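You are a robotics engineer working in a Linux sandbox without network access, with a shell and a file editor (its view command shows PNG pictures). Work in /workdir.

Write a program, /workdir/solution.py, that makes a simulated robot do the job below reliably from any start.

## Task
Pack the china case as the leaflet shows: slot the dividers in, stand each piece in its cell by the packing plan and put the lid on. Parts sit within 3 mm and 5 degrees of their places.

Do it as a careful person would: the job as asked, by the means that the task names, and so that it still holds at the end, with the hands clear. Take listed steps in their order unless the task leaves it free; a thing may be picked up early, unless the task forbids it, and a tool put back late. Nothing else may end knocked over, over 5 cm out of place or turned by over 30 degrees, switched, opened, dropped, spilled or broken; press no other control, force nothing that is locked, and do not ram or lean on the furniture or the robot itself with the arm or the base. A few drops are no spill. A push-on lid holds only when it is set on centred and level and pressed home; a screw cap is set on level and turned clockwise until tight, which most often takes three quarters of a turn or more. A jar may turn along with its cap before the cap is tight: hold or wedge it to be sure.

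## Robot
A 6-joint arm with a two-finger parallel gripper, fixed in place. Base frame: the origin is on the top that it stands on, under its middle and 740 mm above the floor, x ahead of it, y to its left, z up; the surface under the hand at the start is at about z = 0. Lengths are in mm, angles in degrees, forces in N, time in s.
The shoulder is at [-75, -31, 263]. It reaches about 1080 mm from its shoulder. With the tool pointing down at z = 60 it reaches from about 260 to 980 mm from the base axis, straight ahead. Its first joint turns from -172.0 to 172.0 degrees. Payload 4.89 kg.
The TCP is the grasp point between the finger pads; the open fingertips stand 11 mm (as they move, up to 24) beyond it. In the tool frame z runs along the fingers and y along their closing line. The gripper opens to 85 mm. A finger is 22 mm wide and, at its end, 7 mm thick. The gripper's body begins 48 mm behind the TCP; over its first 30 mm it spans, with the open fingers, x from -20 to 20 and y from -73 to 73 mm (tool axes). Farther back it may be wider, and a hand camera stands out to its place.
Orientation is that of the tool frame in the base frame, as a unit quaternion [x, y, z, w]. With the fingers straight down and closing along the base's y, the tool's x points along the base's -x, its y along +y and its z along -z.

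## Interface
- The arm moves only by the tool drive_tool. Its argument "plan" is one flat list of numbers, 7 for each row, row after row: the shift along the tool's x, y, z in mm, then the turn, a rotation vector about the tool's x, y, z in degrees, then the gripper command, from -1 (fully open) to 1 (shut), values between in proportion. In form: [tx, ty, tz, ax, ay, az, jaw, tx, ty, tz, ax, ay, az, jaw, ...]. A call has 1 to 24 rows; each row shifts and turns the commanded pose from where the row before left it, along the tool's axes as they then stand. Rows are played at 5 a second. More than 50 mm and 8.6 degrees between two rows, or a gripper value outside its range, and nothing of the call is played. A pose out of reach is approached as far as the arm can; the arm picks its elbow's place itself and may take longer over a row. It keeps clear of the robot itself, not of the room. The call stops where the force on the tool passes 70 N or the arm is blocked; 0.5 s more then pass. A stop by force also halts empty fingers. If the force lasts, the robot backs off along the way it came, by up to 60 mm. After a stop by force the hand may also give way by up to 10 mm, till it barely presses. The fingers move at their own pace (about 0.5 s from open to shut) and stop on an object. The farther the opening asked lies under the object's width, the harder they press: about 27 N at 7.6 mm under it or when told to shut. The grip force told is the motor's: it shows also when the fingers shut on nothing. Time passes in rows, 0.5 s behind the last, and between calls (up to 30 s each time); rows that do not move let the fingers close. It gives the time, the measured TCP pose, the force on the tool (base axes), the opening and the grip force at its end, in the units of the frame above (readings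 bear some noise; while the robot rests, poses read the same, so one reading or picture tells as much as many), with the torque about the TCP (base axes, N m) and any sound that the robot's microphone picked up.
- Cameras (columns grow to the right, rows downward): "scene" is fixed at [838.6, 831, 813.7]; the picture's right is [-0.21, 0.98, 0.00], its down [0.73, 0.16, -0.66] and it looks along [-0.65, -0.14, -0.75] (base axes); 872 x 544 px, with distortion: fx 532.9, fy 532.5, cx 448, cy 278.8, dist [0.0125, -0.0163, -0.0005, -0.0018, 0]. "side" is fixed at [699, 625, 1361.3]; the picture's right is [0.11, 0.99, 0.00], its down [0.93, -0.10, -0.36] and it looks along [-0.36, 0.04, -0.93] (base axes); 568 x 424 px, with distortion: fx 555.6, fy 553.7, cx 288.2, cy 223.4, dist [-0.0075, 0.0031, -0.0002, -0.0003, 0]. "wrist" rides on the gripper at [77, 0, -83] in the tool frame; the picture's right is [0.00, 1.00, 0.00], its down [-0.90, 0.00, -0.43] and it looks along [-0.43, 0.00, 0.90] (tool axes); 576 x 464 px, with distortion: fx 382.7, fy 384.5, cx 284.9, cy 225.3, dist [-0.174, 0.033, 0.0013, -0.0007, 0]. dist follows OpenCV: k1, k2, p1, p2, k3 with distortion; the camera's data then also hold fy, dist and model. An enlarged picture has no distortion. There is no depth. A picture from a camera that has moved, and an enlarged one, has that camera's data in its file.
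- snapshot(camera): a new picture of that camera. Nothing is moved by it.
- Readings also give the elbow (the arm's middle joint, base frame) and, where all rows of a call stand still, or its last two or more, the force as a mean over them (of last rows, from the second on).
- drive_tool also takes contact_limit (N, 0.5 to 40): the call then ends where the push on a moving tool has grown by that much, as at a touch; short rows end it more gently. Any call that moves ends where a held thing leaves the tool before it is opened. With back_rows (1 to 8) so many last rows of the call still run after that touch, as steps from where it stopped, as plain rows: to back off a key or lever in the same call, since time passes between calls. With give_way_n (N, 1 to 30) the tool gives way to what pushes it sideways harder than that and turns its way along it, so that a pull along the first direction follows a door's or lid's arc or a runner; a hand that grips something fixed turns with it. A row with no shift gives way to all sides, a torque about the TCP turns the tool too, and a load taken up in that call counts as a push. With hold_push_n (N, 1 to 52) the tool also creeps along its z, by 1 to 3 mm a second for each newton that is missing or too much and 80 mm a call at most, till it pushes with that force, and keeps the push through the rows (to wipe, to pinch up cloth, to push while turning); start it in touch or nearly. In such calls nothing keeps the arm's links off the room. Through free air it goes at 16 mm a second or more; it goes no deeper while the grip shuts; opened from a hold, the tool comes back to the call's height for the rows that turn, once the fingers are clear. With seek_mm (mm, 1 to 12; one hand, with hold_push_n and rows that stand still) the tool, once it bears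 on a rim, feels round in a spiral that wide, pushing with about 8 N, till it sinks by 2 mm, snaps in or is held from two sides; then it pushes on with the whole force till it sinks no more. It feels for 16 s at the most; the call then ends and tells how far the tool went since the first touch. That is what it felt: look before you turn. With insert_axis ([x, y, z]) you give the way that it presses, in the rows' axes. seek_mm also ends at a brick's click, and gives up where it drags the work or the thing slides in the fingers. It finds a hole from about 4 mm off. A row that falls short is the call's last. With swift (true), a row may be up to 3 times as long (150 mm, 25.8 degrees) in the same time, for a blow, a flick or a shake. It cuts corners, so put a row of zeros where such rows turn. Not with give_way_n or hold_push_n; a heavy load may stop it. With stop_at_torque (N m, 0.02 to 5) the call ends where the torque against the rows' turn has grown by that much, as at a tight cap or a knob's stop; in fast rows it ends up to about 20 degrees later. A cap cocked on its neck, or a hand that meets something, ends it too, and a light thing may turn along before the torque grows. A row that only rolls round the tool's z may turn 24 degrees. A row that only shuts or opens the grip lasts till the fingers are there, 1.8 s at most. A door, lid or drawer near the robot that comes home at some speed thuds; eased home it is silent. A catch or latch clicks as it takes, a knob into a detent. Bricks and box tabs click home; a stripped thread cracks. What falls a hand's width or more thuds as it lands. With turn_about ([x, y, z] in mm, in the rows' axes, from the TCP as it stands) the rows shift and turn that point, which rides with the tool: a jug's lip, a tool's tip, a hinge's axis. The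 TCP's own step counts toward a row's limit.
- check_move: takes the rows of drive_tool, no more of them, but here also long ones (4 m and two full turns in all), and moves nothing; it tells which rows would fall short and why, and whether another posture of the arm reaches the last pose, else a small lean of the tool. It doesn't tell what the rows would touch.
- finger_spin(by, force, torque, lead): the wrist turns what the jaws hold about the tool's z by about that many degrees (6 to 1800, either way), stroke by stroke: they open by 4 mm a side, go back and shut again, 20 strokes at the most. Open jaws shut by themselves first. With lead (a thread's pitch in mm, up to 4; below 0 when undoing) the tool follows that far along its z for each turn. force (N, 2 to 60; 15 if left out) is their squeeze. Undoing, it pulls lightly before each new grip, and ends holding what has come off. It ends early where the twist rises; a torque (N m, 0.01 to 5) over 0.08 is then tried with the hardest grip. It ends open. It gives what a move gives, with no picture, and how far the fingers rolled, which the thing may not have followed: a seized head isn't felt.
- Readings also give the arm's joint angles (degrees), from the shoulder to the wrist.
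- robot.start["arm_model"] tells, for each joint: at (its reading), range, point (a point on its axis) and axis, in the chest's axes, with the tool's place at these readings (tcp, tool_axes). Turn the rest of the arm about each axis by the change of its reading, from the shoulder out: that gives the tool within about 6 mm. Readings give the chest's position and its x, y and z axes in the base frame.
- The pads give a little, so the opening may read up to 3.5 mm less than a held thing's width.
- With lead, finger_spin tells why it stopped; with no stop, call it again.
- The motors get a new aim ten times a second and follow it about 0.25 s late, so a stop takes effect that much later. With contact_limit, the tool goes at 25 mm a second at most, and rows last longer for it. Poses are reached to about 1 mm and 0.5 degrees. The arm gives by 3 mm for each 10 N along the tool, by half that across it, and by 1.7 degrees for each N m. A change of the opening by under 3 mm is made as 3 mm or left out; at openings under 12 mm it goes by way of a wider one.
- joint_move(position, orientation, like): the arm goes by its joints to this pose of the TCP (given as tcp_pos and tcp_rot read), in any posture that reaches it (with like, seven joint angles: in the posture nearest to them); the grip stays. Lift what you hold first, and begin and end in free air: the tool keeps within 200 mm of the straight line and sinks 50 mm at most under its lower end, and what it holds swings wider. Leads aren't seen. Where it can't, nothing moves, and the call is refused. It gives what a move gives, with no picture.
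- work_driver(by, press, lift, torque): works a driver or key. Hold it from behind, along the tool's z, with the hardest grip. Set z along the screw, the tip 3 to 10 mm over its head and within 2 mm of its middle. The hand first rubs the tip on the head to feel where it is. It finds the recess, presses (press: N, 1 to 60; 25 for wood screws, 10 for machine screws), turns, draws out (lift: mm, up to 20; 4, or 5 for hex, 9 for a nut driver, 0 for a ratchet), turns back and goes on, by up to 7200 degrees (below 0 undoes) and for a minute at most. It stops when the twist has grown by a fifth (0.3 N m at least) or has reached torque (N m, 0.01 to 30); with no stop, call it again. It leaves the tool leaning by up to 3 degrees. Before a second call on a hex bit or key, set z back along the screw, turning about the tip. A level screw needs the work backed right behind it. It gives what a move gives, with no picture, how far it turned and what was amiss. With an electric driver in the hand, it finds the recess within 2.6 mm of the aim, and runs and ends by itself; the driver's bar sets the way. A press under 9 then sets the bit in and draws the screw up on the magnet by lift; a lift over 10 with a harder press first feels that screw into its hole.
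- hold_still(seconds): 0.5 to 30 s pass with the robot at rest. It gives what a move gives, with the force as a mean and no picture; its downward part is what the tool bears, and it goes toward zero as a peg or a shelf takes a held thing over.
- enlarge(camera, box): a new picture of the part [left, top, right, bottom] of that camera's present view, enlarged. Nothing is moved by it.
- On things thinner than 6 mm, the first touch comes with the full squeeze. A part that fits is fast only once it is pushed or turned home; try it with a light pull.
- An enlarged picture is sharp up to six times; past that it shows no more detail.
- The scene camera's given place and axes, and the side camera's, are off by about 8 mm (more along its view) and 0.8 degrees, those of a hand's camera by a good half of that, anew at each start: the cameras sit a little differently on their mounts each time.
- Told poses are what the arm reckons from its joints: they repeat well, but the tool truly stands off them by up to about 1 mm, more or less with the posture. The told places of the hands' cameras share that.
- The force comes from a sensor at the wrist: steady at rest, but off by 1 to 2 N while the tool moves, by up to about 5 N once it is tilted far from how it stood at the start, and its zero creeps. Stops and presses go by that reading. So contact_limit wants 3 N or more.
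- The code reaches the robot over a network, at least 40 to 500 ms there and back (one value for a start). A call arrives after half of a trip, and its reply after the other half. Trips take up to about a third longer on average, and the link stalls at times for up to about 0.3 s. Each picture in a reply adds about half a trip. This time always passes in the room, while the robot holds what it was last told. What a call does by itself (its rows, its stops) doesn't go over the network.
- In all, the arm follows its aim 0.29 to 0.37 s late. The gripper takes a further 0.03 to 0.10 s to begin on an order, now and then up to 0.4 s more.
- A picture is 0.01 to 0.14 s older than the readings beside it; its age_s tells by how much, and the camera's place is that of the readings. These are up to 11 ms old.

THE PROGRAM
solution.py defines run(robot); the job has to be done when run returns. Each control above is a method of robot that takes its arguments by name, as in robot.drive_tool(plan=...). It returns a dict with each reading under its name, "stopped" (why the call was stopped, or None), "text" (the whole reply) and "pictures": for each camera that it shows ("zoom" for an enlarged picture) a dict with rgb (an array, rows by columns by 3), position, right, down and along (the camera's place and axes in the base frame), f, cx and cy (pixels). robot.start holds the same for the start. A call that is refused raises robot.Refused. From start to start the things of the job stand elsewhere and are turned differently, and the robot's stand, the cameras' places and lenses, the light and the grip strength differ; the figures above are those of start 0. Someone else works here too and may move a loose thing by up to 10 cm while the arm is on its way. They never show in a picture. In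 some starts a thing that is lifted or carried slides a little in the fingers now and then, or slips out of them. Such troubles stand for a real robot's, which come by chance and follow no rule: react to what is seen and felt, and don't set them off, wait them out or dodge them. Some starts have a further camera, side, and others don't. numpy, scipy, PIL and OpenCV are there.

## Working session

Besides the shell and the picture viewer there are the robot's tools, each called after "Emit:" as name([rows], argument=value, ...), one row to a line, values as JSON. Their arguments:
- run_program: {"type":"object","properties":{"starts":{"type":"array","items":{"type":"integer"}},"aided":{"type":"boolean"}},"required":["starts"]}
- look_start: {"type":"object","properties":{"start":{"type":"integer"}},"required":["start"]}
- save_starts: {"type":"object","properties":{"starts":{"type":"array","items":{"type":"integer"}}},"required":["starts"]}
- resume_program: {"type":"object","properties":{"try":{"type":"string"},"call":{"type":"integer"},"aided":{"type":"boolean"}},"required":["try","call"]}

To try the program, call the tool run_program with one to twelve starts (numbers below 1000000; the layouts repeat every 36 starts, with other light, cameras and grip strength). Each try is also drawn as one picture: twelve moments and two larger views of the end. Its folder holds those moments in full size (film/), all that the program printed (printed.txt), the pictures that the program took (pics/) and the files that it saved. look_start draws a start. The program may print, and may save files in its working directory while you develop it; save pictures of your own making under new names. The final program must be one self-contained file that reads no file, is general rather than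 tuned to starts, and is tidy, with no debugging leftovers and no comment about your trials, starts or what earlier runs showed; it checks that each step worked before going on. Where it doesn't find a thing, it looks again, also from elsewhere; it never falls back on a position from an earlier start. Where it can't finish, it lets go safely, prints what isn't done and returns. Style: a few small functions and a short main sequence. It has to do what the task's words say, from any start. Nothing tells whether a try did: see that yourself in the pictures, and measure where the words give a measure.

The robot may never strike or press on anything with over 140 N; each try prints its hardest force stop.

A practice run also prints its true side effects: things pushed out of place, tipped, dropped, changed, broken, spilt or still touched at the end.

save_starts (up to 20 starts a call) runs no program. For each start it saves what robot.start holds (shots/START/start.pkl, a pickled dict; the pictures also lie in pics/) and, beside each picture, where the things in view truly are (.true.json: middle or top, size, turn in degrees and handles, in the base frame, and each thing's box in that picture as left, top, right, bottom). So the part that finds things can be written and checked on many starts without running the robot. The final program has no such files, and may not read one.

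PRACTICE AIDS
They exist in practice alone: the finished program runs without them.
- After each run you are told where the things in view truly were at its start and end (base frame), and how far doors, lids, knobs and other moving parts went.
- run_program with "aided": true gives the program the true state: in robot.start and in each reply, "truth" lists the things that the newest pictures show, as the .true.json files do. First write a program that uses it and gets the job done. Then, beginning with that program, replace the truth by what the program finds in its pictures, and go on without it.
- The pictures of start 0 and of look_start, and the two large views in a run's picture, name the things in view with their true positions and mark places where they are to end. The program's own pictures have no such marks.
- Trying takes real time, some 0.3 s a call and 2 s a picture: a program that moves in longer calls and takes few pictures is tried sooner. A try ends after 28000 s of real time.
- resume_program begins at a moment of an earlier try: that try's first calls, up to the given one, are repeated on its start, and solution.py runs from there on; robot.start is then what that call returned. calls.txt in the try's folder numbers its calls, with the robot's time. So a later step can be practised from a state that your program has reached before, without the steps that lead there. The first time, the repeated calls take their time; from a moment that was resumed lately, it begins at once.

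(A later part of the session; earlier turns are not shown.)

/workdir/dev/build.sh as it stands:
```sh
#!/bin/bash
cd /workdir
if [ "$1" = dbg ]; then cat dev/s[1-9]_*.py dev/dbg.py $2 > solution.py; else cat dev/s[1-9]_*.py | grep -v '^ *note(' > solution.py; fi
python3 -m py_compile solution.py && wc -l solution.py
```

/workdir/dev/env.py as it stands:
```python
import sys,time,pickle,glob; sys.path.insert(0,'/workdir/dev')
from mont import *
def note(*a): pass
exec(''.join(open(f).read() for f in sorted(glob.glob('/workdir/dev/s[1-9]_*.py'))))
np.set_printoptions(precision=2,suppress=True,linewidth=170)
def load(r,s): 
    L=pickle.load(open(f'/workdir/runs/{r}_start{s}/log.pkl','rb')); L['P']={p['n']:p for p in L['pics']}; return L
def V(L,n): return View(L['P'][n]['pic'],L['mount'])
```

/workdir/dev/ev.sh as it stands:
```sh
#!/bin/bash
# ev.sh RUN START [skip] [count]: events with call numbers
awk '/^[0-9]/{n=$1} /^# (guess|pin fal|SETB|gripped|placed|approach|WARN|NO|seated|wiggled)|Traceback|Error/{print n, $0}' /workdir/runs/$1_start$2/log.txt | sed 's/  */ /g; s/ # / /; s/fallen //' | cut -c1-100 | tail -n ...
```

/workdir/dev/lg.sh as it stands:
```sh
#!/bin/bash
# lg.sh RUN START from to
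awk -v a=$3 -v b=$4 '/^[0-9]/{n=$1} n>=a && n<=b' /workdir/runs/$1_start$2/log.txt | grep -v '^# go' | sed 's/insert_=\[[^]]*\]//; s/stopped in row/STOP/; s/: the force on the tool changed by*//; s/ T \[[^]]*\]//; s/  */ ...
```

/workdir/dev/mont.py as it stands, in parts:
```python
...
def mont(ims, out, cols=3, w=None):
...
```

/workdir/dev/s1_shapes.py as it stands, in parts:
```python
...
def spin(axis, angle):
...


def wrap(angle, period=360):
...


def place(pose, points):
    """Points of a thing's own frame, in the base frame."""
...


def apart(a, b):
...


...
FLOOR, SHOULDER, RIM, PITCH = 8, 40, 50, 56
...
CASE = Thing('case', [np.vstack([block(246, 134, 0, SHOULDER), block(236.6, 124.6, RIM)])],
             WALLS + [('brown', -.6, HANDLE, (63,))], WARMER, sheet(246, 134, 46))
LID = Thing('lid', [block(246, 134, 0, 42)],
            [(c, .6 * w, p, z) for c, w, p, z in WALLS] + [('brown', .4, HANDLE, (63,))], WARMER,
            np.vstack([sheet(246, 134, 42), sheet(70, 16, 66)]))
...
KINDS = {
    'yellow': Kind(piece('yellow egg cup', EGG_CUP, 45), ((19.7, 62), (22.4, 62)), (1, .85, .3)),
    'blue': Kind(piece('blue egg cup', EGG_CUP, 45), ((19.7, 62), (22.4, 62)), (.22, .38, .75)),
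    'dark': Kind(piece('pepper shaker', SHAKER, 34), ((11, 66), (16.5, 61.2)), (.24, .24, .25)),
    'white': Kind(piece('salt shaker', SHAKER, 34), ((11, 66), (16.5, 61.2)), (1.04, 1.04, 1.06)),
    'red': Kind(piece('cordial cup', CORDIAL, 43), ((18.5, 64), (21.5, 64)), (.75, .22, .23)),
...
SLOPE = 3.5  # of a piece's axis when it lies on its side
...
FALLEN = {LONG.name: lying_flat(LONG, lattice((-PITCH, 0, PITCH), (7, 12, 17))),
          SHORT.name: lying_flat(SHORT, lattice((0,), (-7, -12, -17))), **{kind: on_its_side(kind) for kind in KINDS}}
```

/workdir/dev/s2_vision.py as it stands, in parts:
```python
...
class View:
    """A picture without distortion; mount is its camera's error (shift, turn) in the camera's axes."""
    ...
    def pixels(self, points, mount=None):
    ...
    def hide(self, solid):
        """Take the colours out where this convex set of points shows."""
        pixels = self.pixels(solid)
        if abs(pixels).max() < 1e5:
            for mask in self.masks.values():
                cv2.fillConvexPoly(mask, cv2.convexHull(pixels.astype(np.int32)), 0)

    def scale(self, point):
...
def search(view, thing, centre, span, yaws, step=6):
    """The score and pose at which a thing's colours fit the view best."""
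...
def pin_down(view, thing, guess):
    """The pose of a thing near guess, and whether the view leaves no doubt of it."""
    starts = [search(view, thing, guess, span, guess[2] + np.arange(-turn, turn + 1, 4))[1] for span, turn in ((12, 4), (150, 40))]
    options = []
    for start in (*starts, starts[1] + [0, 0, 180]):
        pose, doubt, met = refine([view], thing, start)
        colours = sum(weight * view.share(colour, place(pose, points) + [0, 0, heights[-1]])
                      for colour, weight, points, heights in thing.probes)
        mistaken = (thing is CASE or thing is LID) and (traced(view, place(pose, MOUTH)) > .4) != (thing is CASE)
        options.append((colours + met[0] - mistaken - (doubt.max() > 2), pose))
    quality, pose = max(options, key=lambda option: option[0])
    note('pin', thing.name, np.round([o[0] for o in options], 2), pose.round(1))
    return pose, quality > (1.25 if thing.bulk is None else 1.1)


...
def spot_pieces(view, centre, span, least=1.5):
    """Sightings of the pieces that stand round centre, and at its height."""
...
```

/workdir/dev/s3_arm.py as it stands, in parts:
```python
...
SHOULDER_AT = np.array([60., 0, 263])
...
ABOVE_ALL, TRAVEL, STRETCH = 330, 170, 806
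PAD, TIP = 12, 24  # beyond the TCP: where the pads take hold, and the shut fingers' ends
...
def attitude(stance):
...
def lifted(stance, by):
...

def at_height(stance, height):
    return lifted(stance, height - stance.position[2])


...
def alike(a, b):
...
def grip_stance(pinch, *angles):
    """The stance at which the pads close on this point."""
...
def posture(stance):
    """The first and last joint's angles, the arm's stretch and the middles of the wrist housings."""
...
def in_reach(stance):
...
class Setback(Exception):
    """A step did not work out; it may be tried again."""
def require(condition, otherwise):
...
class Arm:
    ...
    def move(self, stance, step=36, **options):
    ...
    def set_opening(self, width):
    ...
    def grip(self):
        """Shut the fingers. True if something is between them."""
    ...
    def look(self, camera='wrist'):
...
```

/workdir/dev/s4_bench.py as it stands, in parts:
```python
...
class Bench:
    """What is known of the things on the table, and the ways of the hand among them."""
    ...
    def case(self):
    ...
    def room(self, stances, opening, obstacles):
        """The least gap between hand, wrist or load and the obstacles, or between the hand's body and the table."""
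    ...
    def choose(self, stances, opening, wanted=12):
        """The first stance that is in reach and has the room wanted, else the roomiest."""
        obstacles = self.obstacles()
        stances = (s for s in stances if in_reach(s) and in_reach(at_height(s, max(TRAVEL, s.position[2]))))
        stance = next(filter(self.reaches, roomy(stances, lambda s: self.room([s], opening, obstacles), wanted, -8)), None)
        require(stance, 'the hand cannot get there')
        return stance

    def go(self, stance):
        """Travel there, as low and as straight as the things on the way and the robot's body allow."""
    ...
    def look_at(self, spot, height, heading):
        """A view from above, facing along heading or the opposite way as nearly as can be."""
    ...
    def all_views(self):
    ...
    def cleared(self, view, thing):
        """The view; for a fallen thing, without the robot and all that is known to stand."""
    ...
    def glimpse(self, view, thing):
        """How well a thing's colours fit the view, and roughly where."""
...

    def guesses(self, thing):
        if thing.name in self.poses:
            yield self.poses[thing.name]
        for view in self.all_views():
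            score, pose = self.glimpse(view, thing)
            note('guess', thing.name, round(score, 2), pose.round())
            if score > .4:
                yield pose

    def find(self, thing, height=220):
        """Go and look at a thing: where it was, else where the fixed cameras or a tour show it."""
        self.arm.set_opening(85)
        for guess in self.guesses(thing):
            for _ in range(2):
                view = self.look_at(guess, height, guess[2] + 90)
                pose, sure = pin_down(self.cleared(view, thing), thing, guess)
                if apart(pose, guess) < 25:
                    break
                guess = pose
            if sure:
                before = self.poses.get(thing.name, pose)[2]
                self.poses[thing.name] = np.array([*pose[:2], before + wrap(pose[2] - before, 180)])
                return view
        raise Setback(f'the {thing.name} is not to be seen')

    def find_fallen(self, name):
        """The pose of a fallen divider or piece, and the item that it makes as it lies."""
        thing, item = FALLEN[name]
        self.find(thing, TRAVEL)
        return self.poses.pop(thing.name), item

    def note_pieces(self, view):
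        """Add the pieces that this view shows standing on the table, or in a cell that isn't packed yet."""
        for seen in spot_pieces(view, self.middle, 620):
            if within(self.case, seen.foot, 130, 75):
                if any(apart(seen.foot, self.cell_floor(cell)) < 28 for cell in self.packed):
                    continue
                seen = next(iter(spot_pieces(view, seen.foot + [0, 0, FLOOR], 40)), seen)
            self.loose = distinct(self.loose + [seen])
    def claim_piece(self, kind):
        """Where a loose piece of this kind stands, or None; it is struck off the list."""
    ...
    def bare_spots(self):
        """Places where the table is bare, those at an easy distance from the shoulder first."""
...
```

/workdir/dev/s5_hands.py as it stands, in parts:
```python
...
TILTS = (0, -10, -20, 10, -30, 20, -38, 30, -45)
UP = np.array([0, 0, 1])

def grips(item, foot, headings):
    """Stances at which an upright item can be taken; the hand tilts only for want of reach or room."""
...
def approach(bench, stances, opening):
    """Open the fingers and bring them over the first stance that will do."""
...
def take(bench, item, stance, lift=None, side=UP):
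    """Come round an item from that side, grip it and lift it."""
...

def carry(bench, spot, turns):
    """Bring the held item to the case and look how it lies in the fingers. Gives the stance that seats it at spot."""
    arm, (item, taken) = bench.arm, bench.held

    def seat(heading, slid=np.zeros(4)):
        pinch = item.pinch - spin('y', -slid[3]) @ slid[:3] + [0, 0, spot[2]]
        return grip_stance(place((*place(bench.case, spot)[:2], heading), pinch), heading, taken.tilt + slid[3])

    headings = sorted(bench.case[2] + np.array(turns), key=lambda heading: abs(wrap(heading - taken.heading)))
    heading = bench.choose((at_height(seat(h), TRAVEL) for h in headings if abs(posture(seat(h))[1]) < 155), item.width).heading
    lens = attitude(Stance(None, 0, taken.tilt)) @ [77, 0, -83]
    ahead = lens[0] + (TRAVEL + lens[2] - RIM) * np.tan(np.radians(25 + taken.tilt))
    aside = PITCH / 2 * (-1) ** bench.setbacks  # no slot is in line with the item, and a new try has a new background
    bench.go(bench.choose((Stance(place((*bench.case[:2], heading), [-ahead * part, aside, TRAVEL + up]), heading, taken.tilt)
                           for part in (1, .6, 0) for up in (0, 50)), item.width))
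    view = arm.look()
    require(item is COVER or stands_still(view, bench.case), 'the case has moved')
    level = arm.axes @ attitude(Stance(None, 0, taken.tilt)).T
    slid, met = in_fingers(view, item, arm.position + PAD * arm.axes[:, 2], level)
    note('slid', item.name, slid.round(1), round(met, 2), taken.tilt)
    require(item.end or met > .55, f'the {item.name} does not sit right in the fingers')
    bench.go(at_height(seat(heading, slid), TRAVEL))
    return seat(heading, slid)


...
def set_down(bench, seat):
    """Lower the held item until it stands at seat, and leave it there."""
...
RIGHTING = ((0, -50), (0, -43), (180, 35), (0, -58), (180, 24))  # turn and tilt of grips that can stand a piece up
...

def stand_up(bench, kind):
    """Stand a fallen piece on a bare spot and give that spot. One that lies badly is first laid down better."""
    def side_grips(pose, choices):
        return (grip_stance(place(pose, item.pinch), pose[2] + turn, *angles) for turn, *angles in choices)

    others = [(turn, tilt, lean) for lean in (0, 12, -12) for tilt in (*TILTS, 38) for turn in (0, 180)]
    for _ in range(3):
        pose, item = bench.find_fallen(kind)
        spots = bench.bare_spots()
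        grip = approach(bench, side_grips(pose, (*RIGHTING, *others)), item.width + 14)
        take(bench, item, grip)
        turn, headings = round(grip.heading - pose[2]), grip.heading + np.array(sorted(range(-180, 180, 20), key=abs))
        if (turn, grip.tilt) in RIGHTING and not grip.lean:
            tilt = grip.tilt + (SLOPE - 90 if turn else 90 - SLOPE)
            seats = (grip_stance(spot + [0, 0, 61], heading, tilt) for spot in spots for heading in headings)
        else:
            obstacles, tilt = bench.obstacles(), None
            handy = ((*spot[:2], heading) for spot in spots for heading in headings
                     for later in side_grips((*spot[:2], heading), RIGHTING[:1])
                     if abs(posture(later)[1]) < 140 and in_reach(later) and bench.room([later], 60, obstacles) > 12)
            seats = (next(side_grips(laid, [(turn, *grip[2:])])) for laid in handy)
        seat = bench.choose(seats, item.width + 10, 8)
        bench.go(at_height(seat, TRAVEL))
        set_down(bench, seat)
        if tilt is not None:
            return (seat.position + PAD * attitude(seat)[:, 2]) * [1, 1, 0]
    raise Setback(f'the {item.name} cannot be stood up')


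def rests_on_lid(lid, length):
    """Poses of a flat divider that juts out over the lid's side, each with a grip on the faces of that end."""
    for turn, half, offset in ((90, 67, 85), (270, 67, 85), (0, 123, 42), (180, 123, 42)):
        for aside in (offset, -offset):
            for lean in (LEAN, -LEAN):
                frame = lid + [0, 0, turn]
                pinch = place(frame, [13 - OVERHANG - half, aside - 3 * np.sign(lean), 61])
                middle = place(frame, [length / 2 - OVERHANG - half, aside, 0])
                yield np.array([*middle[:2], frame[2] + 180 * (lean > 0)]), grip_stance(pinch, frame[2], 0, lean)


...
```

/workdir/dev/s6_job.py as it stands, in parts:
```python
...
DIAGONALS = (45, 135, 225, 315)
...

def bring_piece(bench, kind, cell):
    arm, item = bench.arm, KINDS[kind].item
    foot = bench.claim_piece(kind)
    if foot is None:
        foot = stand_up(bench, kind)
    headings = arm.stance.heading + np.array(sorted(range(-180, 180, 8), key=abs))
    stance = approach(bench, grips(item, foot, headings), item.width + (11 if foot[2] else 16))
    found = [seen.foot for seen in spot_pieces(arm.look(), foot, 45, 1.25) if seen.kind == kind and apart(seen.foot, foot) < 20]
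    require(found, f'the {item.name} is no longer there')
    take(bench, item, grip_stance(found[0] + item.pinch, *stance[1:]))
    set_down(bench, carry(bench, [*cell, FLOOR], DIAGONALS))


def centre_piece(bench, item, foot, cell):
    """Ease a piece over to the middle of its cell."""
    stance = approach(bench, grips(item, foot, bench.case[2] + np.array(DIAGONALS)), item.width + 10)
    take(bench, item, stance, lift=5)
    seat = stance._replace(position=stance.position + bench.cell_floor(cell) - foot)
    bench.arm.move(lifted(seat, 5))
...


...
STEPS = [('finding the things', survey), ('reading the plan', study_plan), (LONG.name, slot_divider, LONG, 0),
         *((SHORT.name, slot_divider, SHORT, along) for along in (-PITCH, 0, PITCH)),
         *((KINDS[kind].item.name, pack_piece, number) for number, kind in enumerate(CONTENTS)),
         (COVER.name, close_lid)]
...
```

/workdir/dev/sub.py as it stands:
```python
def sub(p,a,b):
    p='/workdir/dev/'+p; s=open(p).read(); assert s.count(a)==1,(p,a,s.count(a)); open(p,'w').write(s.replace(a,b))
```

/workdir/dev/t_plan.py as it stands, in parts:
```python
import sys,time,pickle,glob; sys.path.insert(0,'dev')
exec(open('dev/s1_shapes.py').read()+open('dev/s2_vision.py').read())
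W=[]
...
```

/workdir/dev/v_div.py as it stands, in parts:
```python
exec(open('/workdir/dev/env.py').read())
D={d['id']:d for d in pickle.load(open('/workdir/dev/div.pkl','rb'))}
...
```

View /workdir/v/a.png

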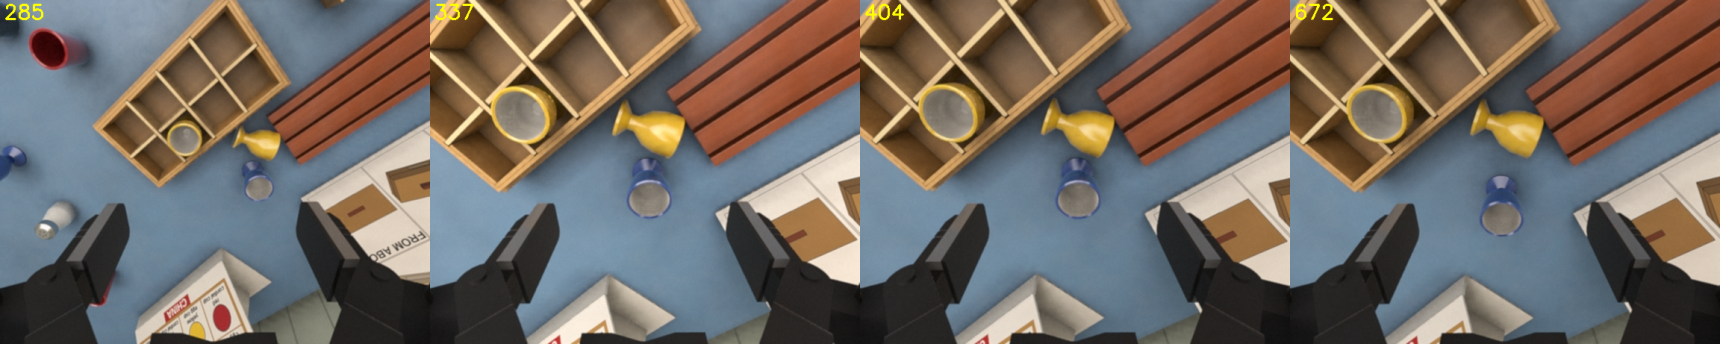

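```bash
cd /workdir; python3 - <<'EOF'
exec(open('/workdir/dev/sub.py').read())
sub('s3_arm.py','''def at_height(stance, height):
''','''def descent(stance):
    return [lifted(stance, by) for by in (0, 12, 24, 36)]


def at_height(stance, height):
''')
sub('s4_bench.py','lambda s: self.room([s], opening, obstacles)','lambda s: self.room(descent(s), opening, obstacles)')
s=open('/workdir/dev/s5_hands.py').read()
a=s.index('def stand_up'); b=s.index('def rests_on_lid')
s=s[:a]+'''def lying_grips(item, pose, choices):
    return [grip_stance(place(pose, item.pinch), pose[2] + turn, *angles) for turn, *angles in choices]


def put_down(bench, seats):
    """Leave the held piece at the first of these seats that has room. Gives that spot."""
    seat = bench.choose(seats, bench.held[0].width + 10, 8)
    bench.go(at_height(seat, TRAVEL))
    set_down(bench, seat)
    return (seat.position + PAD * attitude(seat)[:, 2]) * [1, 1, 0]


def make_room(bench, pose):
    """Set aside the pieces that stand too close to a fallen thing. True if there were any."""
    near = [seen for seen in bench.loose if apart(seen.foot, pose) < 88 and not seen.foot[2]]
    for seen in near:
        spots = [spot for spot in bench.bare_spots() if apart(spot, pose) > 130]
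        bench.loose = [other for other in bench.loose if other is not seen]
        take_piece(bench, seen.kind, seen.foot)
        item, taken = bench.held
        seats = (grip_stance(spot + item.pinch, taken.heading + turn, taken.tilt) for spot in spots for turn in TURNS)
        bench.loose.append(seen._replace(foot=put_down(bench, seats)))
    return bool(near)


def take_fallen(bench, kind, pose):
    """Take a fallen piece by its sides or, if it lies close along something, by its ends."""
    def merit(way):
        item, stances = way
        rooms = [bench.room(descent(s), item.width + 14, obstacles) for s in stances if in_reach(s)]
        return min(max(rooms, default=-99), 3) - 9 * sum(alike(s, blocked) for s in stances for blocked in bench.blocked)

    def slants(*turns):
        return [(turn, tilt, lean) for lean in (0, 12, -12) for tilt in (*TILTS, 38) for turn in turns]

    by_sides, obstacles = FALLEN[kind][1], bench.obstacles()
    by_ends = [by_sides._replace(pinch=np.array([0, off, 21]), width=KINDS[kind].circles[0][1]) for off in (10, -10)]
    item, stances = max((by_sides, lying_grips(by_sides, pose, (*RIGHTING, *slants(0, 180)))),
                        *((item, lying_grips(item, pose, slants(90, -90))) for item in by_ends), key=merit)
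    take(bench, item, approach(bench, stances, item.width + 14))


def stand_up(bench, kind):
    """Stand a fallen piece on a bare spot and give that spot. One that lies badly is first laid down better."""
    for _ in range(3):
        pose, by_sides = bench.find_fallen(kind)
        if make_room(bench, pose):
            bench.poses[FALLEN[kind][0].name] = pose
            continue
        spots = bench.bare_spots()
        take_fallen(bench, kind, pose)
        (item, grip), obstacles = bench.held, bench.obstacles()
        turn, headings = round(grip.heading - pose[2]), grip.heading + TURNS
        if (turn, grip.tilt) in RIGHTING and not grip.lean:
            tilt = grip.tilt + (SLOPE - 90 if turn else 90 - SLOPE)
            return put_down(bench, (grip_stance(spot + [0, 0, 61], heading, tilt) for spot in spots for heading in headings))
        handy = ((*spot[:2], heading) for spot in spots for heading in headings
                 for later in lying_grips(by_sides, (*spot[:2], heading), RIGHTING[:1])
                 if abs(posture(later)[1]) < 140 and in_reach(later) and bench.room(descent(later), 60, obstacles) > 12)
        spot = put_down(bench, (lying_grips(item, laid, [(turn, *grip[2:])])[0] for laid in handy))
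    raise Setback(f'the {by_sides.name} cannot be stood up')


'''+s[b:]
open('/workdir/dev/s5_hands.py','w').write(s)
sub('s5_hands.py','        spot = put_down(bench, (lying_grips(item, laid','        put_down(bench, (lying_grips(item, laid')
sub('s5_hands.py','UP = np.array([0, 0, 1])','TURNS = np.array(sorted(range(-180, 180, 10), key=abs))\nUP = np.array([0, 0, 1])')
sub('s5_hands.py','''def carry(bench, spot, turns):''','''def take_piece(bench, kind, foot):
    """Take a standing piece, after a last look from close by."""
    arm, item = bench.arm, KINDS[kind].item
    stance = approach(bench, grips(item, foot, arm.stance.heading + TURNS), item.width + (11 if foot[2] else 16))
    found = [seen.foot for seen in spot_pieces(arm.look(), foot, 45, 1.25) if seen.kind == kind and apart(seen.foot, foot) < 20]
    require(found, f'the {item.name} is no longer there')
    take(bench, item, grip_stance(found[0] + item.pinch, *stance[1:]))


def carry(bench, spot, turns):''')
s=open('/workdir/dev/s6_job.py').read()
a=s.index('def bring_piece'); b=s.index('def centre_piece')
s=s[:a]+'''def bring_piece(bench, kind, cell):
    foot = bench.claim_piece(kind)
    take_piece(bench, kind, stand_up(bench, kind) if foot is None else foot)
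    set_down(bench, carry(bench, [*cell, FLOOR], DIAGONALS))


'''+s[b:]
open('/workdir/dev/s6_job.py','w').write(s)
EOF
cat dev/x_piece.py; dev/ev.sh 026 1009 | awk '$1>277 && $1<340' | head -20
```

```text
# practice: let each piece fall over where it stands
STEPS[:] = STEPS[:2] + [STEPS[i] for i in (6, 7, 8, 9, 10, 12, 13)]
_take, DROPPED = take, {}
def take(bench, item, stance, **k):
    if not any(item is x.item for x in KINDS.values()) or k or DROPPED.get(len(bench.packed)): return _take(bench, item, stance, **k)
    DROPPED[len(bench.packed)] = 1; arm = bench.arm
    _take(bench, item, stance)
    rng = np.random.default_rng(int(abs(stance.position[0])))
    opts = [grip_stance(stance.position * [1, 1, 0] + [*rng.uniform(-50, 50, 2), z], stance.heading + rng.uniform(-180, 180), stance.tilt + t) for z in (55, 70, 90) for _ in range(30) for t in (-55, 55) if abs(stance.tilt + t) < 78]
    bench.held = None
    bench.go(bench.choose(opts, 75, 14)); arm.set_opening(75)
    raise Setback('TEST drop')
_claim = Bench.claim_piece
def claim(self, kind):
    if DROPPED.get(len(self.packed)) == 1:
        DROPPED[len(self.packed)] = 2; return None
    return _claim(self, kind)
Bench.claim_piece = claim
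333 guess yellow egg cup 0.68 [ 604. -126. 95.]
337 pin yellow egg cup [1.39 1.37 0.9 ] [ 596.9 -121.3 74.3]
338 WARN tight [2.]
338 approach [606. -97. 34.] [74. 0. 12.]
```

```bash
cd /workdir; python3 - <<'EOF'
exec(open('/workdir/dev/sub.py').read())
sub('s5_hands.py','''    for _ in range(3):
        pose, by_sides''','''    for _ in range(4):
        pose, by_sides''')
sub('s5_hands.py','''    by_sides, obstacles = FALLEN[kind][1], bench.obstacles()
    by_ends = [by_sides._replace(pinch=np.array([0, off, 21]), width=KINDS[kind].circles[0][1]) for off in (10, -10)]
''','''    by_sides, (_, height), obstacles = FALLEN[kind][1], KINDS[kind].circles[0], bench.obstacles()
    by_ends = [by_sides._replace(pinch=np.array([0, off, 21]), width=height) for off in (10, -10)]
''')
EOF
cat > dev/x_wall.py <<'EOF'
# practice: lay pieces close along the case, the lid or another piece
exec(''' ''')
STEPS[:] = STEPS[:2] + [STEPS[i] for i in (6, 8, 10, 12)]
_take, DROPPED = take, {}
def take(bench, item, stance, **k):
    kind = [k_ for k_, x in KINDS.items() if item is x.item]; n = len(bench.packed)
    if not kind or k or DROPPED.get(n): return _take(bench, item, stance, **k)
    DROPPED[n] = 1; arm = bench.arm; kind = kind[0]
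    spots = bench.bare_spots()
    _take(bench, item, stance)
    opts = (grip_stance(spot + [0, 0, 52], stance.heading + h, stance.tilt + t) for spot in spots for h in TURNS for t in (-60, 60) if abs(stance.tilt + t) < 78)
    bench.held = None
    bench.go(bench.choose(opts, 75, 14)); arm.set_opening(75); arm.move(at_height(arm.stance, TRAVEL))
    pose, by_sides = bench.find_fallen(kind)
    bench.blocked = lying_grips(by_sides, pose, [(0, 0), (180, 0)])
    take_fallen(bench, kind, pose); bench.blocked = []
    it, grip = bench.held; turn = round(grip.heading - pose[2])
    if n % 2 == 0:
        base = bench.case if n == 0 else bench.poses[LID.name]
        lays = [(*place(base, [x, s * 92, 0])[:2], base[2] + t) for x in (0, 50, -50) for s in (1, -1) for t in (0, 180)]
    else:
        lays = [(*place((*s.foot[:2], h), [0, 49, 0])[:2], h) for s in sorted(bench.loose, key=lambda s: abs(apart(s.foot, SHOULDER_AT) - 600)) for h in range(0, 360, 30)]
    tiny = it._replace(bottom=it.pinch[None]); bench.held = tiny, grip
    seat = bench.choose((lying_grips(it, l, [(turn, *grip[2:])])[0] for l in lays), it.width + 10, 5)
    bench.go(at_height(seat, TRAVEL)); set_down(bench, seat)
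    raise Setback('TEST drop')
_claim = Bench.claim_piece
def claim(self, kind):
    if DROPPED.get(len(self.packed)) == 1:
        DROPPED[len(self.packed)] = 2; return None
    return _claim(self, kind)
Bench.claim_piece = claim
EOF
dev/build.sh dbg dev/x_wall.py
```

```text
1422 solution.py
```

Emit:
run_program(starts=[1,24], aided=true)

```text
start 1: the program ran to its end; ended at 1385 s after 1180 calls; force stops 0; side effects: none; picture: runs/027_start1/film.png
truly, at the start (base frame, mm): china case middle [542.0, -221.0, 25.0], turned -48.0 degrees; long divider middle [542.0, 48.0, 26.0], turned -50.0 degrees; short divider middle [441.0, 60.0, 26.0], turned -50.0 degrees; short divider middle [535.0, -52.0, 26.0], turned -50.0 degrees; short divider middle [515.0, 26.0, 26.0], turned -50.0 degrees; egg cup middle [663.0, -111.0, 31.0], turned -85.0 degrees; egg cup middle [642.0, -519.0, 31.0], turned -30.0 degrees; egg cup middle [766.0, -291.0, 31.0], turned 85.0 degrees; egg cup middle [752.0, -150.0, 31.0], turned -65.0 degrees; cordial cup middle [479.0, -379.0, 32.0], turned -37.0 degrees; cordial cup middle [913.0, -406.0, 32.0], turned -143.0 degrees; salt shaker middle [750.0, -460.0, 33.0], turned 139.0 degrees; pepper shaker middle [445.0, -469.0, 33.0], turned -177.0 degrees; china case lid middle [284.0, -14.0, 33.0], turned -41.0 degrees
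truly, at the end (base frame, mm): china case middle [542.0, -221.0, 25.0], turned -48.0 degrees; long divider middle [542.0, 48.0, 26.0], turned -50.0 degrees; short divider middle [441.0, 60.0, 26.0], turned -50.0 degrees; short divider middle [535.0, -52.0, 26.0], turned -50.0 degrees; short divider middle [515.0, 26.0, 26.0], turned -50.0 degrees; egg cup middle [618.0, -263.0, 39.0], turned 52.0 degrees; egg cup middle [796.0, -78.0, 31.0], turned -41.0 degrees; egg cup middle [705.0, -347.0, 20.0], turned -45.0 degrees; egg cup middle [502.0, -219.0, 39.0], turned -110.0 degrees; cordial cup middle [539.0, -260.0, 40.0], turned -130.0 degrees; cordial cup middle [913.0, -406.0, 32.0], turned -143.0 degrees; salt shaker middle [750.0, -460.0, 33.0], turned 139.0 degrees; pepper shaker middle [543.0, -181.0, 41.0], turned 6.0 degrees; china case lid middle [284.0, -14.0, 33.0], turned -41.0 degrees; divider rack middle [515.0, 26.0, 9.0], turned -50.0 degrees

start 24: the program ran to its end; ended at 1083 s after 793 calls; force stops 0; side effects: none; picture: runs/027_start24/film.png
truly, at the start (base frame, mm): china case middle [589.0, -172.0, 25.0], turned -46.0 degrees; long divider middle [497.0, 165.0, 26.0], turned -48.0 degrees; short divider middle [396.0, 172.0, 26.0], turned -48.0 degrees; short divider middle [494.0, 64.0, 26.0], turned -48.0 degrees; short divider middle [471.0, 141.0, 26.0], turned -48.0 degrees; egg cup middle [632.0, 9.0, 31.0], turned 64.0 degrees; egg cup middle [798.0, -506.0, 31.0], turned -51.0 degrees; egg cup middle [771.0, -383.0, 31.0], turned -125.0 degrees; egg cup middle [656.0, -426.0, 31.0], turned 57.0 degrees; cordial cup middle [757.0, -124.0, 32.0], turned -98.0 degrees; cordial cup middle [890.0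, -220.0, 32.0], turned -122.0 degrees; salt shaker middle [808.0, -272.0, 33.0], turned 129.0 degrees; pepper shaker middle [567.0, -324.0, 33.0], turned -98.0 degrees; china case lid middle [347.0, 29.0, 33.0], turned -43.0 degrees
truly, at the end (base frame, mm): china case middle [589.0, -172.0, 25.0], turned -46.0 degrees; long divider middle [497.0, 165.0, 26.0], turned -48.0 degrees; short divider middle [396.0, 172.0, 26.0], turned -48.0 degrees; short divider middle [494.0, 64.0, 26.0], turned -48.0 degrees; short divider middle [471.0, 141.0, 26.0], turned -48.0 degrees; egg cup middle [667.0, -213.0, 39.0], turned 108.0 degrees; egg cup middle [798.0, -506.0, 31.0], turned -51.0 degrees; egg cup middle [771.0, -383.0, 31.0], turned -125.0 degrees; egg cup middle [549.0, -171.0, 39.0], turned -74.0 degrees; cordial cup middle [757.0, -124.0, 32.0], turned -98.0 degrees; cordial cup middle [890.0, -220.0, 32.0], turned -122.0 degrees; salt shaker middle [808.0, -272.0, 33.0], turned 129.0 degrees; pepper shaker middle [409.0, 98.0, 20.0], turned 51.0 degrees; china case lid middle [347.0, 29.0, 33.0], turned -43.0 degrees; leaflet middle [716.0, 197.0, 133.0], turned -47.0 degrees; divider rack middle [471.0, 141.0, 9.0], turned -48.0 degrees
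Stopped, as the hand cannot get there. Not done: pepper shaker, cordial cup.
```

```bash
cd /workdir; for s in 1 24; do dev/ev.sh 027 $s 1 200 | grep -vE "guess|pin |NO" | cut -c1-70 | paste -sd'|' | cut -c1-2600; done
```

```text
66 approach [ 766. -292. 69.] [42. 0. 0.]|76 gripped yellow egg cup|89 approach [ 660. -363. 33.] [-45. 0. 0.]|97 gripped yellow egg cup|104 placed 0.7|106 SETBACK TEST drop|133 approach [ 662. -111. 69.] [-100. 0. 0.]|142 gripped blue egg cup|148 placed 0.8|156 approach [ 618. -154. 33.] [403. 0. 0.]|165 gripped yellow egg cup|172 placed -0.2|181 approach [ 694. -335. 33.] [282. 24. 0.]|188 SETBACK something is in the way at the yellow egg cup|200 approach [ 752. -150. 69.] [-138. 0. 0.]|209 gripped yellow egg cup|219 placed 0.6|230 approach [ 735. -256. 69.] [-138. 0. 0.]|240 gripped blue egg cup|253 approach [ 348. -520. 33.] [316. 0. 0.]|262 gripped blue egg cup|269 placed -0.2|271 SETBACK TEST drop|328 approach [ 444. -468. 69.] [-40. 0. 0.]|337 gripped pepper shaker|343 placed 0.2|351 approach [ 417. -416. 33.] [241. 24. 0.]|359 gripped blue egg cup|365 placed -2.4|367 approach [ 735. -166. 69.] [-119. 0. 0.]|376 gripped blue egg cup|386 placed -0.0|397 approach [ 675. -106. 69.] [-138. 0. 0.]|407 gripped pepper shaker|420 approach [ 723. -179. 33.] [376. 0. 0.]|428 gripped pepper shaker|435 placed -0.1|437 SETBACK TEST drop|459 WARN tight []|459 SETBACK the hand cannot get there|518 WARN tight []|518 SETBACK the hand cannot get there|582 WARN tight []|582 SETBACK the hand cannot get there|759 SETBACK the pepper shaker is not to be seen|819 WARN tight []|819 SETBACK the hand cannot get there|947 approach [397. 35. 33.] [400. 0. 0.]|955 gripped pepper shaker|963 placed 0.7|972 approach [658. -74. 30.] [119. -50. 0.]|974 WARN tight [-36.]|983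 gripped pepper shaker|989 placed 3.7|991 approach [ 735. -166. 69.] [119. 0. 0.]|1000 gripped pepper shaker|1010 placed 0.8|1021 approach [ 478. -378. 69.] [42. 0. 0.]|1031 gripped cordial cup|1040 WARN tight [-6.]|1046 approach [ 647. -114. 33.] [208. 0. 0.]|1055 gripped cordial cup|1063 placed 0.5|1065 SETBACK TEST drop|1083 approach [ 641. -519. 69.] [110. 0. 0.]|1092 gripped blue egg cup|1100 placed 0.5|1110 approach [ 668. -474. 34.] [359. 0. 0.]|1118 gripped cordial cup|1125 placed 0.6|1134 approach [ 350. -496. 30.] [359. -50. 0.]|1142 gripped cordial cup|1148 placed -0.6|1150 approach [ 675. -106. 69.] [-0. 0. 0.]|1159 gripped cordial cup|1169 placed 0.3
62 approach [ 655. -427. 69.] [44. 0. 0.]|72 gripped yellow egg cup|90 approach [ 511. -389. 33.] [403. 0. 0.]|98 gripped yellow egg cup|105 placed 0.4|107 SETBACK TEST drop|125 approach [ 663. -104. 33.] [405. 0. 0.]|133 gripped yellow egg cup|140 placed -0.1|149 approach [ 512. -423. 30.] [285. -50. 0.]|157 gripped yellow egg cup|163 placed -1.7|165 approach [ 651. -359. 69.] [-75. 0. 0.]|174 gripped yellow egg cup|184 placed -0.6|191 approach [ 547. -170. 77.] [359. 0. 0.]|199 gripped yellow egg cup|202 placed 0.2|213 approach [630. 8. 69.] [44. 0. 0.]|223 gripped blue egg cup|245 approach [ 508. -381. 33.] [404. 0. 0.]|253 gripped blue egg cup|261 placed 0.1|263 SETBACK TEST drop|352 approach [ 566. -324. 69.] [-45. 0. 0.]|361 gripped pepper shaker|367 placed -0.3|375 approach [ 536. -276. 34.] [60. 0. 0.]|383 gripped blue egg cup|390 placed 0.6|399 approach [ 536. -355. 30.] [ 82. -50. 0.]|407 gripped blue egg cup|413 placed -1.3|415 approach [ 471. -449. 69.] [82. 0. 0.]|424 gripped blue egg cup|434 placed 0.1|445 approach [681. -59. 69.] [44. 0. 0.]|455 gripped pepper shaker|468 approach [ 541. -339. 33.]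 [138. 0. 0.]|477 gripped pepper shaker|478 WARN tight [3.]|484 placed 0.6|486 SETBACK TEST drop|499 WARN tight []|499 SETBACK the hand cannot get there|557 WARN tight []|557 SETBACK the hand cannot get there|615 WARN tight []|615 SETBACK the hand cannot get there|673 WARN tight []|673 SETBACK the hand cannot get there|731 WARN tight []|731 SETBACK the hand cannot get there|789 WARN tight []|789 SETBACK the hand cannot get there
```

```bash
cd /workdir; dev/lg.sh 027 24 494 500 120; dev/lg.sh 027 1 178 189 130;  python3 - <<'EOF'
exec(open('/workdir/dev/env.py').read())
ims=[]
for s,lo,hi in ((24,490,500),(1,450,460),(1,172,182),(1,188,196)):
    L=load('027',s)
    p=[p for p in L['pics'] if lo<p['n']<hi and p['camera']=='wrist'][-1]
    im=p['pic']['rgb'][...,::-1].copy(); cv2.putText(im,str(p['n']),(5,25),0,.9,(0,255,255),2); ims.append(im)
mont(ims[:4],'/workdir/v/a.png',4,400)
EOF
```

```text
496 t710 r10 [ 589.1 -171.4 219.7] h-135.4 F [-1.1, 1.5, -0.2] o 85.1 
497 pic wrist 
# pin case [1.92 1.92 1.92] [ 588.3 -171.8 314.2]
# sits [ 4.6 -5.8] dark 0.03 0.05
498 t712 r1 [ 589.1 -171.1 219.7] h-135.4 F [-1.1, 1.6, -0.1] o 85.1 
499 pic scene 
# guess fallen pepper shaker 0.79 [1267. -541. 65.]
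# WARN tight []
# SETBACK the hand cannot get there
500 t714 r1 [ 589.1 -171.1 219.7] h-135.4 F [-1.1, 1.4, 0.0] o 85.1 
179 t217 r4 [ 697.7 -372.4 170.1] h-9.8 F [-0.1, 0.1, 0.3] o 85.3 
180 pic wrist 
# pin fallen yellow egg cup [1.27 1.19 0.7 ] [ 699.8 -364.8 101.7]
181 pic scene 
# approach [ 694. -335. 33.] [282. 24. 0.]
183 t219 r1 [ 697.7 -372.4 170. ] h-9.9 F [0.2, 0.3, 0.2] o 60.3 
185 t223 r13 [ 693.6 -334.2 169.7] h-78.4 F [-0.5, -1.9, -0.6] o 60.3 
186 t224 r3 [ 693.8 -334.3 83.5] h-78.4 F [-0.1, -1.6, -0.5] o 60.3 
187 t226 r1 [ 693.2 -334.7 78.1] h-78.0 F [-0.2, -1.8, -0.5] o 60.3 
188 t228 r9 contact=4 [ 693.7 -335.1 58.6] h-78.2 F [-0.4, -1.5, 0.6] o 60.3 STOP 7 
# SETBACK something is in the way at the yellow egg cup
189 t229 r1 [ 693.7 -335.2 58.7] h-78.2 F [-0.7, -1.5, -1.1] o 74.5 
```

View /workdir/v/a.png

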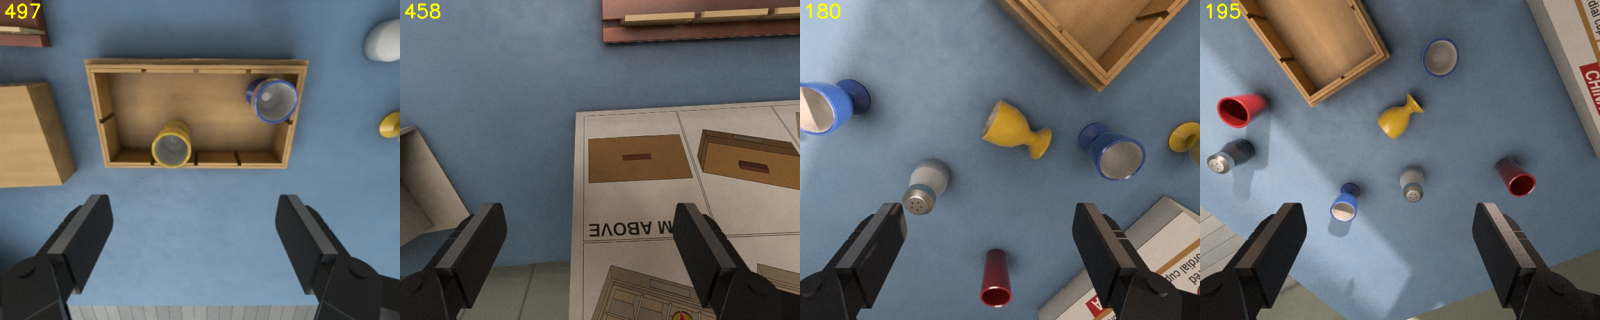

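```bash
cd /workdir; python3 - <<'EOF'
exec(open('/workdir/dev/env.py').read())
import re
for s in (1,24):
    L=load('027',s); T=open(f'/workdir/runs/027_start{s}/log.txt').read().split('\n'); out=[]
    for i,l in enumerate(T):
        if l.startswith('# pin fallen'):
            q=max(map(float,re.findall(r'\[(.*?)\]',l)[0].split())); pose=np.array(re.findall(r'\[(.*?)\]',l)[1].split(),float); n=int(T[i-1].split()[0])
            tr=[t for t in L['P'][n]['truth'] if t['tilt']>45 and t['centre'][2]<30]
            d=min((t['centre'][:2]-pose[:2] for t in tr),key=np.linalg.norm,default=np.array([999,999]))
            if np.linalg.norm(d)<60 or q>1.1: out.append('%d %s %.2f %s'%(n,l.split()[3][:3],q,(spin('z',-pose[2])[:2,:2]@d).round()))
    print(s,' | '.join(out))
EOF
```

```text
1 89 yel 1.69 [-1.  0.] | 127 yel 0.94 [ 20. -10.] | 132 yel 1.70 [-1.  0.] | 155 yel 1.61 [-1.  0.] | 180 yel 1.27 [16. -9.] | 253 blu 1.67 [-2.  1.] | 288 blu 1.16 [-3. -3.] | 293 blu 1.10 [-1.  0.] | 313 blu 1.10 [-2.  0.] | 327 blu 1.42 [-0.  0.] | 350 blu 1.49 [0. 0.] | 420 pep 1.56 [-2.  1.] | 722 pep 0.98 [-2. -0.] | 729 pep 0.92 [-1.  1.] | 736 pep 0.67 [-6. -3.] | 751 pep 1.18 [-1.  1.] | 759 pep 1.03 [-2.  0.] | 917 pep 0.89 [-2. -1.] | 924 pep 0.96 [-2. -1.] | 931 pep 0.65 [-6. -3.] | 946 pep 1.27 [-2.  1.] | 971 pep 1.57 [-2.  0.] | 1046 cor 1.65 [ 0. -1.] | 1082 cor 1.52 [0. 1.] | 1109 cor 1.83 [1. 1.] | 1133 cor 1.72 [ 0. -1.]
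24 90 yel 1.82 [-0.  1.] | 124 yel 1.32 [-1.  2.] | 148 yel 1.72 [-1.  1.] | 245 blu 1.39 [-1.  2.] | 280 blu 1.15 [-0.  4.] | 327 blu 1.00 [ 3. -4.] | 334 blu 0.95 [12.  4.] | 343 blu 1.25 [-1.  3.] | 351 blu 1.48 [-0. -2.] | 374 blu 1.67 [-1. -2.] | 398 blu 1.59 [-1. -1.] | 468 pep 1.45 [-2. -0.]
```

```bash
cd /workdir; cat > dev/c_fall.py <<'EOF'
exec(open('/workdir/dev/env.py').read())
import re
D=[]
for d in sorted(glob.glob('/workdir/runs/02[0-9]_*')+glob.glob('/workdir/runs/03*')):
    r,s=d.split('/')[-1].split('_start'); T=open(d+'/log.txt').read().split('\n'); L=None; guess=None; known={}; standing={}
    for i,l in enumerate(T):
        m=re.match(r'# (glimpse|pin) (case|lid|rack|plan|leaflet) .*\[(.*?)\]',l)
        if m: known[m[2]]=np.array(m[3].split(),float)
        if l.startswith('# guess fallen'): guess=np.array(re.findall(r'\[(.*?)\]',l)[0].split(),float)
        if l.startswith('# pin fallen'):
            try: L=L or load(r,s)
            except: break
            name=re.match(r'# pin (.*?) \[',l)[1]; key=[k for k,v in FALLEN.items() if v[0].name==name][0]
            pose=np.array(re.findall(r'\[(.*?)\]',l)[1].split(),float); p=L['P'][int(T[i-1].split()[0])]
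            word={'yellow':'egg','blue':'egg','dark':'pepper','white':'salt','red':'cordial'}.get(key,key)
            tr=[t['centre'][:2] for t in p['truth'] if t['tilt']>45 and t['centre'][2]<30 and word in t['name']]
            st=[np.array([*t['centre'][:2],0.]) for t in p['truth'] if t['tilt']<10 and t['centre'][2]<36 and ('cup' in t['name'] or 'shaker' in t['name'])]
            D.append(dict(id=f"{r}:{s}:{p['n']}",key=key,pic=p['pic'],mount=L['mount'],pos=p['pos'],axes=p['axes'],guess=guess,known=dict(known),standing=st,true=tr))
            guess=pose
pickle.dump(D,open('/workdir/dev/fall.pkl','wb')); print(len(D))
EOF
python3 dev/c_fall.py
cat > dev/t_fall.py <<'EOF'
exec(open('/workdir/dev/env.py').read())
from types import SimpleNamespace as NS
from multiprocessing import Pool
D=pickle.load(open('/workdir/dev/fall.pkl','rb'))
def one(i):
    global note
    d=D[i]; Q=[]
    note=lambda *a:Q.append(a[2].max())
    b=NS(arm=NS(position=d['pos'],axes=d['axes']),poses=d['known'],loose=[NS(foot=f) for f in d['standing']])
    thing=FALLEN[d['key']][0]; v=Bench.cleared(b,View(d['pic'],d['mount']),thing)
    pose,sure=pin_down(v,thing,d['guess'])
    near=min((apart(t,d['guess']) for t in d['true']),default=999); err=min((apart(t,pose) for t in d['true']),default=999)
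    return d['id'],d['key'],Q[0],err,near
with Pool(8) as P: R=P.map(one,range(len(D)))
good=[r for r in R if r[3]<5]; bad=[r for r in R if r[3]>=5]
print(len(good),'good q',np.percentile([r[2] for r in good],[0,5,10,25,50]).round(2),'| bad',len(bad),np.percentile([r[2] for r in bad],[50,90,100]).round(2))
print('low good:',' '.join('%s/%s %.2f'%(r[0],r[1][:3],r[2]) for r in sorted(good,key=lambda r:r[2])[:8]))
print('high bad:',' '.join('%s/%s %.2f e%.0f'%(r[0],r[1][:3],r[2],r[3]) for r in sorted(bad,key=lambda r:-r[2])[:8]))
print('missed near:',' '.join('%s/%s %.2f e%.0f'%(r[0],r[1][:3],r[2],r[3]) for r in bad if r[4]<60))
EOF
nproc; time OMP_NUM_THREADS=1 python3 dev/t_fall.py
```

```text
218
2
85 good q [1.1  1.2  1.32 1.46 1.59] | bad 133 [0.66 0.94 1.44]
low good: 027:1:293/blu 1.10 027:1:313/blu 1.13 027:24:280/blu 1.18 020:1:175/blu 1.19 027:1:751/dar 1.19 027:24:343/blu 1.25 021:0:673/dar 1.29 027:1:946/dar 1.30
high bad: 020:22:354/whi 1.44 e10 021:3:320/yel 1.26 e39 025:39:558/dar 1.26 e7 021:3:188/yel 1.12 e22 027:1:180/yel 1.12 e20 021:3:183/yel 1.05 e27 021:3:511/yel 1.05 e20 022:11:953/sho 1.00 e359
missed near: 020:22:354/whi 1.44 e10 021:3:183/yel 1.05 e27 021:3:188/yel 1.12 e22 021:3:320/yel 1.26 e39 021:3:511/yel 1.05 e20 025:39:558/dar 1.26 e7 027:1:180/yel 1.12 e20 027:1:759/dar 0.86 e6 027:24:334/blu 0.90 e13
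real	0m12.407s
user	0m22.704s
sys	0m1.452s
```

```bash
cd /workdir; cp dev/s2_vision.py old/s2_v4.py; python3 - <<'EOF'
exec(open('/workdir/dev/sub.py').read())
sub('s2_vision.py','''    starts = [search(view, thing, guess, span, guess[2] + np.arange(-turn, turn + 1, 4))[1] for span, turn in ((12, 4), (150, 40))]
''','''    searches = ((12, 4), (150, 180 if thing.bulk is None else 40))
    starts = [search(view, thing, guess, span, guess[2] + np.arange(-turn, turn + 1, 4))[1] for span, turn in searches]
''')
EOF
OMP_NUM_THREADS=1 python3 dev/t_fall.py
python3 - <<'EOF'
exec(open('/workdir/dev/sub.py').read())
sub('s2_vision.py','''        """Take the colours out where this convex set of points shows."""
''','''        """Take it for bare table where this convex set of points shows."""
''')
sub('s2_vision.py','''            for mask in self.masks.values():
                cv2.fillConvexPoly(mask, cv2.convexHull(pixels.astype(np.int32)), 0)
''','''            for colour, mask in self.masks.items():
                cv2.fillConvexPoly(mask, cv2.convexHull(pixels.astype(np.int32)), int(colour == 'table'))
''')
EOF
OMP_NUM_THREADS=1 python3 dev/t_fall.py
```

```text
88 good q [1.1  1.23 1.31 1.47 1.6 ] | bad 130 [0.72 0.94 1.26]
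low good: 027:1:293/blu 1.10 027:1:313/blu 1.13 027:24:280/blu 1.18 027:1:751/dar 1.19 027:1:288/blu 1.22 027:24:343/blu 1.25 021:0:673/dar 1.29 027:1:946/dar 1.30
high bad: 021:3:320/yel 1.26 e39 025:39:558/dar 1.26 e7 021:3:511/yel 1.17 e27 021:3:183/yel 1.12 e26 021:3:188/yel 1.12 e22 022:11:953/sho 1.04 e309 027:1:736/dar 1.02 e491 027:1:127/yel 0.97 e23
missed near: 021:3:183/yel 1.12 e26 021:3:188/yel 1.12 e22 021:3:320/yel 1.26 e39 021:3:511/yel 1.17 e27 025:39:558/dar 1.26 e7 027:1:759/dar 0.86 e6
90 good q [1.1  1.32 1.45 1.52 1.66] | bad 128 [0.7  0.93 1.26]
low good: 027:1:293/blu 1.10 027:1:313/blu 1.13 027:24:280/blu 1.27 021:0:673/dar 1.29 021:0:602/dar 1.32 027:24:343/blu 1.32 027:1:751/dar 1.34 027:24:245/blu 1.39
high bad: 025:39:558/dar 1.26 e7 021:3:188/yel 1.25 e22 027:24:351/blu 1.08 e5 027:1:127/yel 1.07 e18 027:1:736/dar 1.02 e491 022:11:953/sho 1.01 e309 027:1:722/dar 0.97 e492 027:1:931/dar 0.97 e492
missed near: 021:3:183/yel 0.25 e31 021:3:188/yel 1.25 e22 025:39:558/dar 1.26 e7 027:24:351/blu 1.08 e5
```

```bash
cd /workdir; python3 - <<'EOF'
s=open('/workdir/dev/s4_bench.py').read()
a=s.index('    def guesses'); b=s.index('    def find_fallen')
s=s[:a]+'''    def guesses(self, thing):
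        """Where it was; then the likeliest places in one view after the other."""
        if thing.name in self.poses:
            yield self.poses[thing.name]
        for view in self.all_views():
            likely = []
            while len(likely) < 3:
                score, pose = self.glimpse(view, thing)
                note('guess', thing.name, round(score, 2), pose.round())
                if score < (.55 if likely else .4):
                    break
                likely.append(pose)
                view.hide(place(pose, np.vstack(thing.parts)))
            yield from likely

    def inspect(self, thing, guess, height):
        """A close view of a thing near guess, and its pose; None if that isn't it or the hand can't get there."""
        for _ in range(2):
            try:
                view = self.look_at(guess, height, guess[2] + 90)
            except Setback:
                return None
            pose, sure = pin_down(self.cleared(view, thing), thing, guess)
            if apart(pose, guess) < 25:
                break
            guess = pose
        return (view, pose) if sure else None

    def find(self, thing, height=220):
        """Go and look at a thing: where it was, else where the fixed cameras or a tour show it."""
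        self.arm.set_opening(85)
        for view, pose in filter(None, (self.inspect(thing, guess, height) for guess in self.guesses(thing))):
            before = self.poses.get(thing.name, pose)[2]
            self.poses[thing.name] = np.array([*pose[:2], before + wrap(pose[2] - before, 180)])
            return view
        raise Setback(f'the {thing.name} is not to be seen')

'''+s[b:]
open('/workdir/dev/s4_bench.py','w').write(s)
EOF
grep -n "poses\[FALLEN" -B3 -A2 dev/s5_hands.py; grep -h "# guess fallen" runs/02[0-7]*/log.txt | awk '{for(i=4;i<=NF;i++) if($i ~ /^[01]\.[0-9]+$/){print int($i*10)/10; break}}' | sort | uniq -c | paste -sd' '
```

```text
186-    for _ in range(4):
187-        pose, by_sides = bench.find_fallen(kind)
188-        if make_room(bench, pose):
189:            bench.poses[FALLEN[kind][0].name] = pose
190-            continue
191-        spots = bench.bare_spots()
     17 0.2      55 0.3      75 0.4      19 0.5      16 0.6      13 0.7      27 0.8      29 0.9      18 1
```

```bash
cd /workdir; python3 - <<'EOF'
exec(open('/workdir/dev/sub.py').read())
sub('s4_bench.py','''            before = self.poses.get(thing.name, pose)[2]
            self.poses[thing.name] = np.array([*pose[:2], before + wrap(pose[2] - before, 180)])
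''','''            if thing is CASE and CASE.name in self.poses:  # the label stays on its side
                pose[2] = self.case[2] + wrap(pose[2] - self.case[2], 180)
            self.poses[thing.name] = pose
''')
EOF
dev/build.sh dbg dev/x_wall.py
```

```text
1436 solution.py
```

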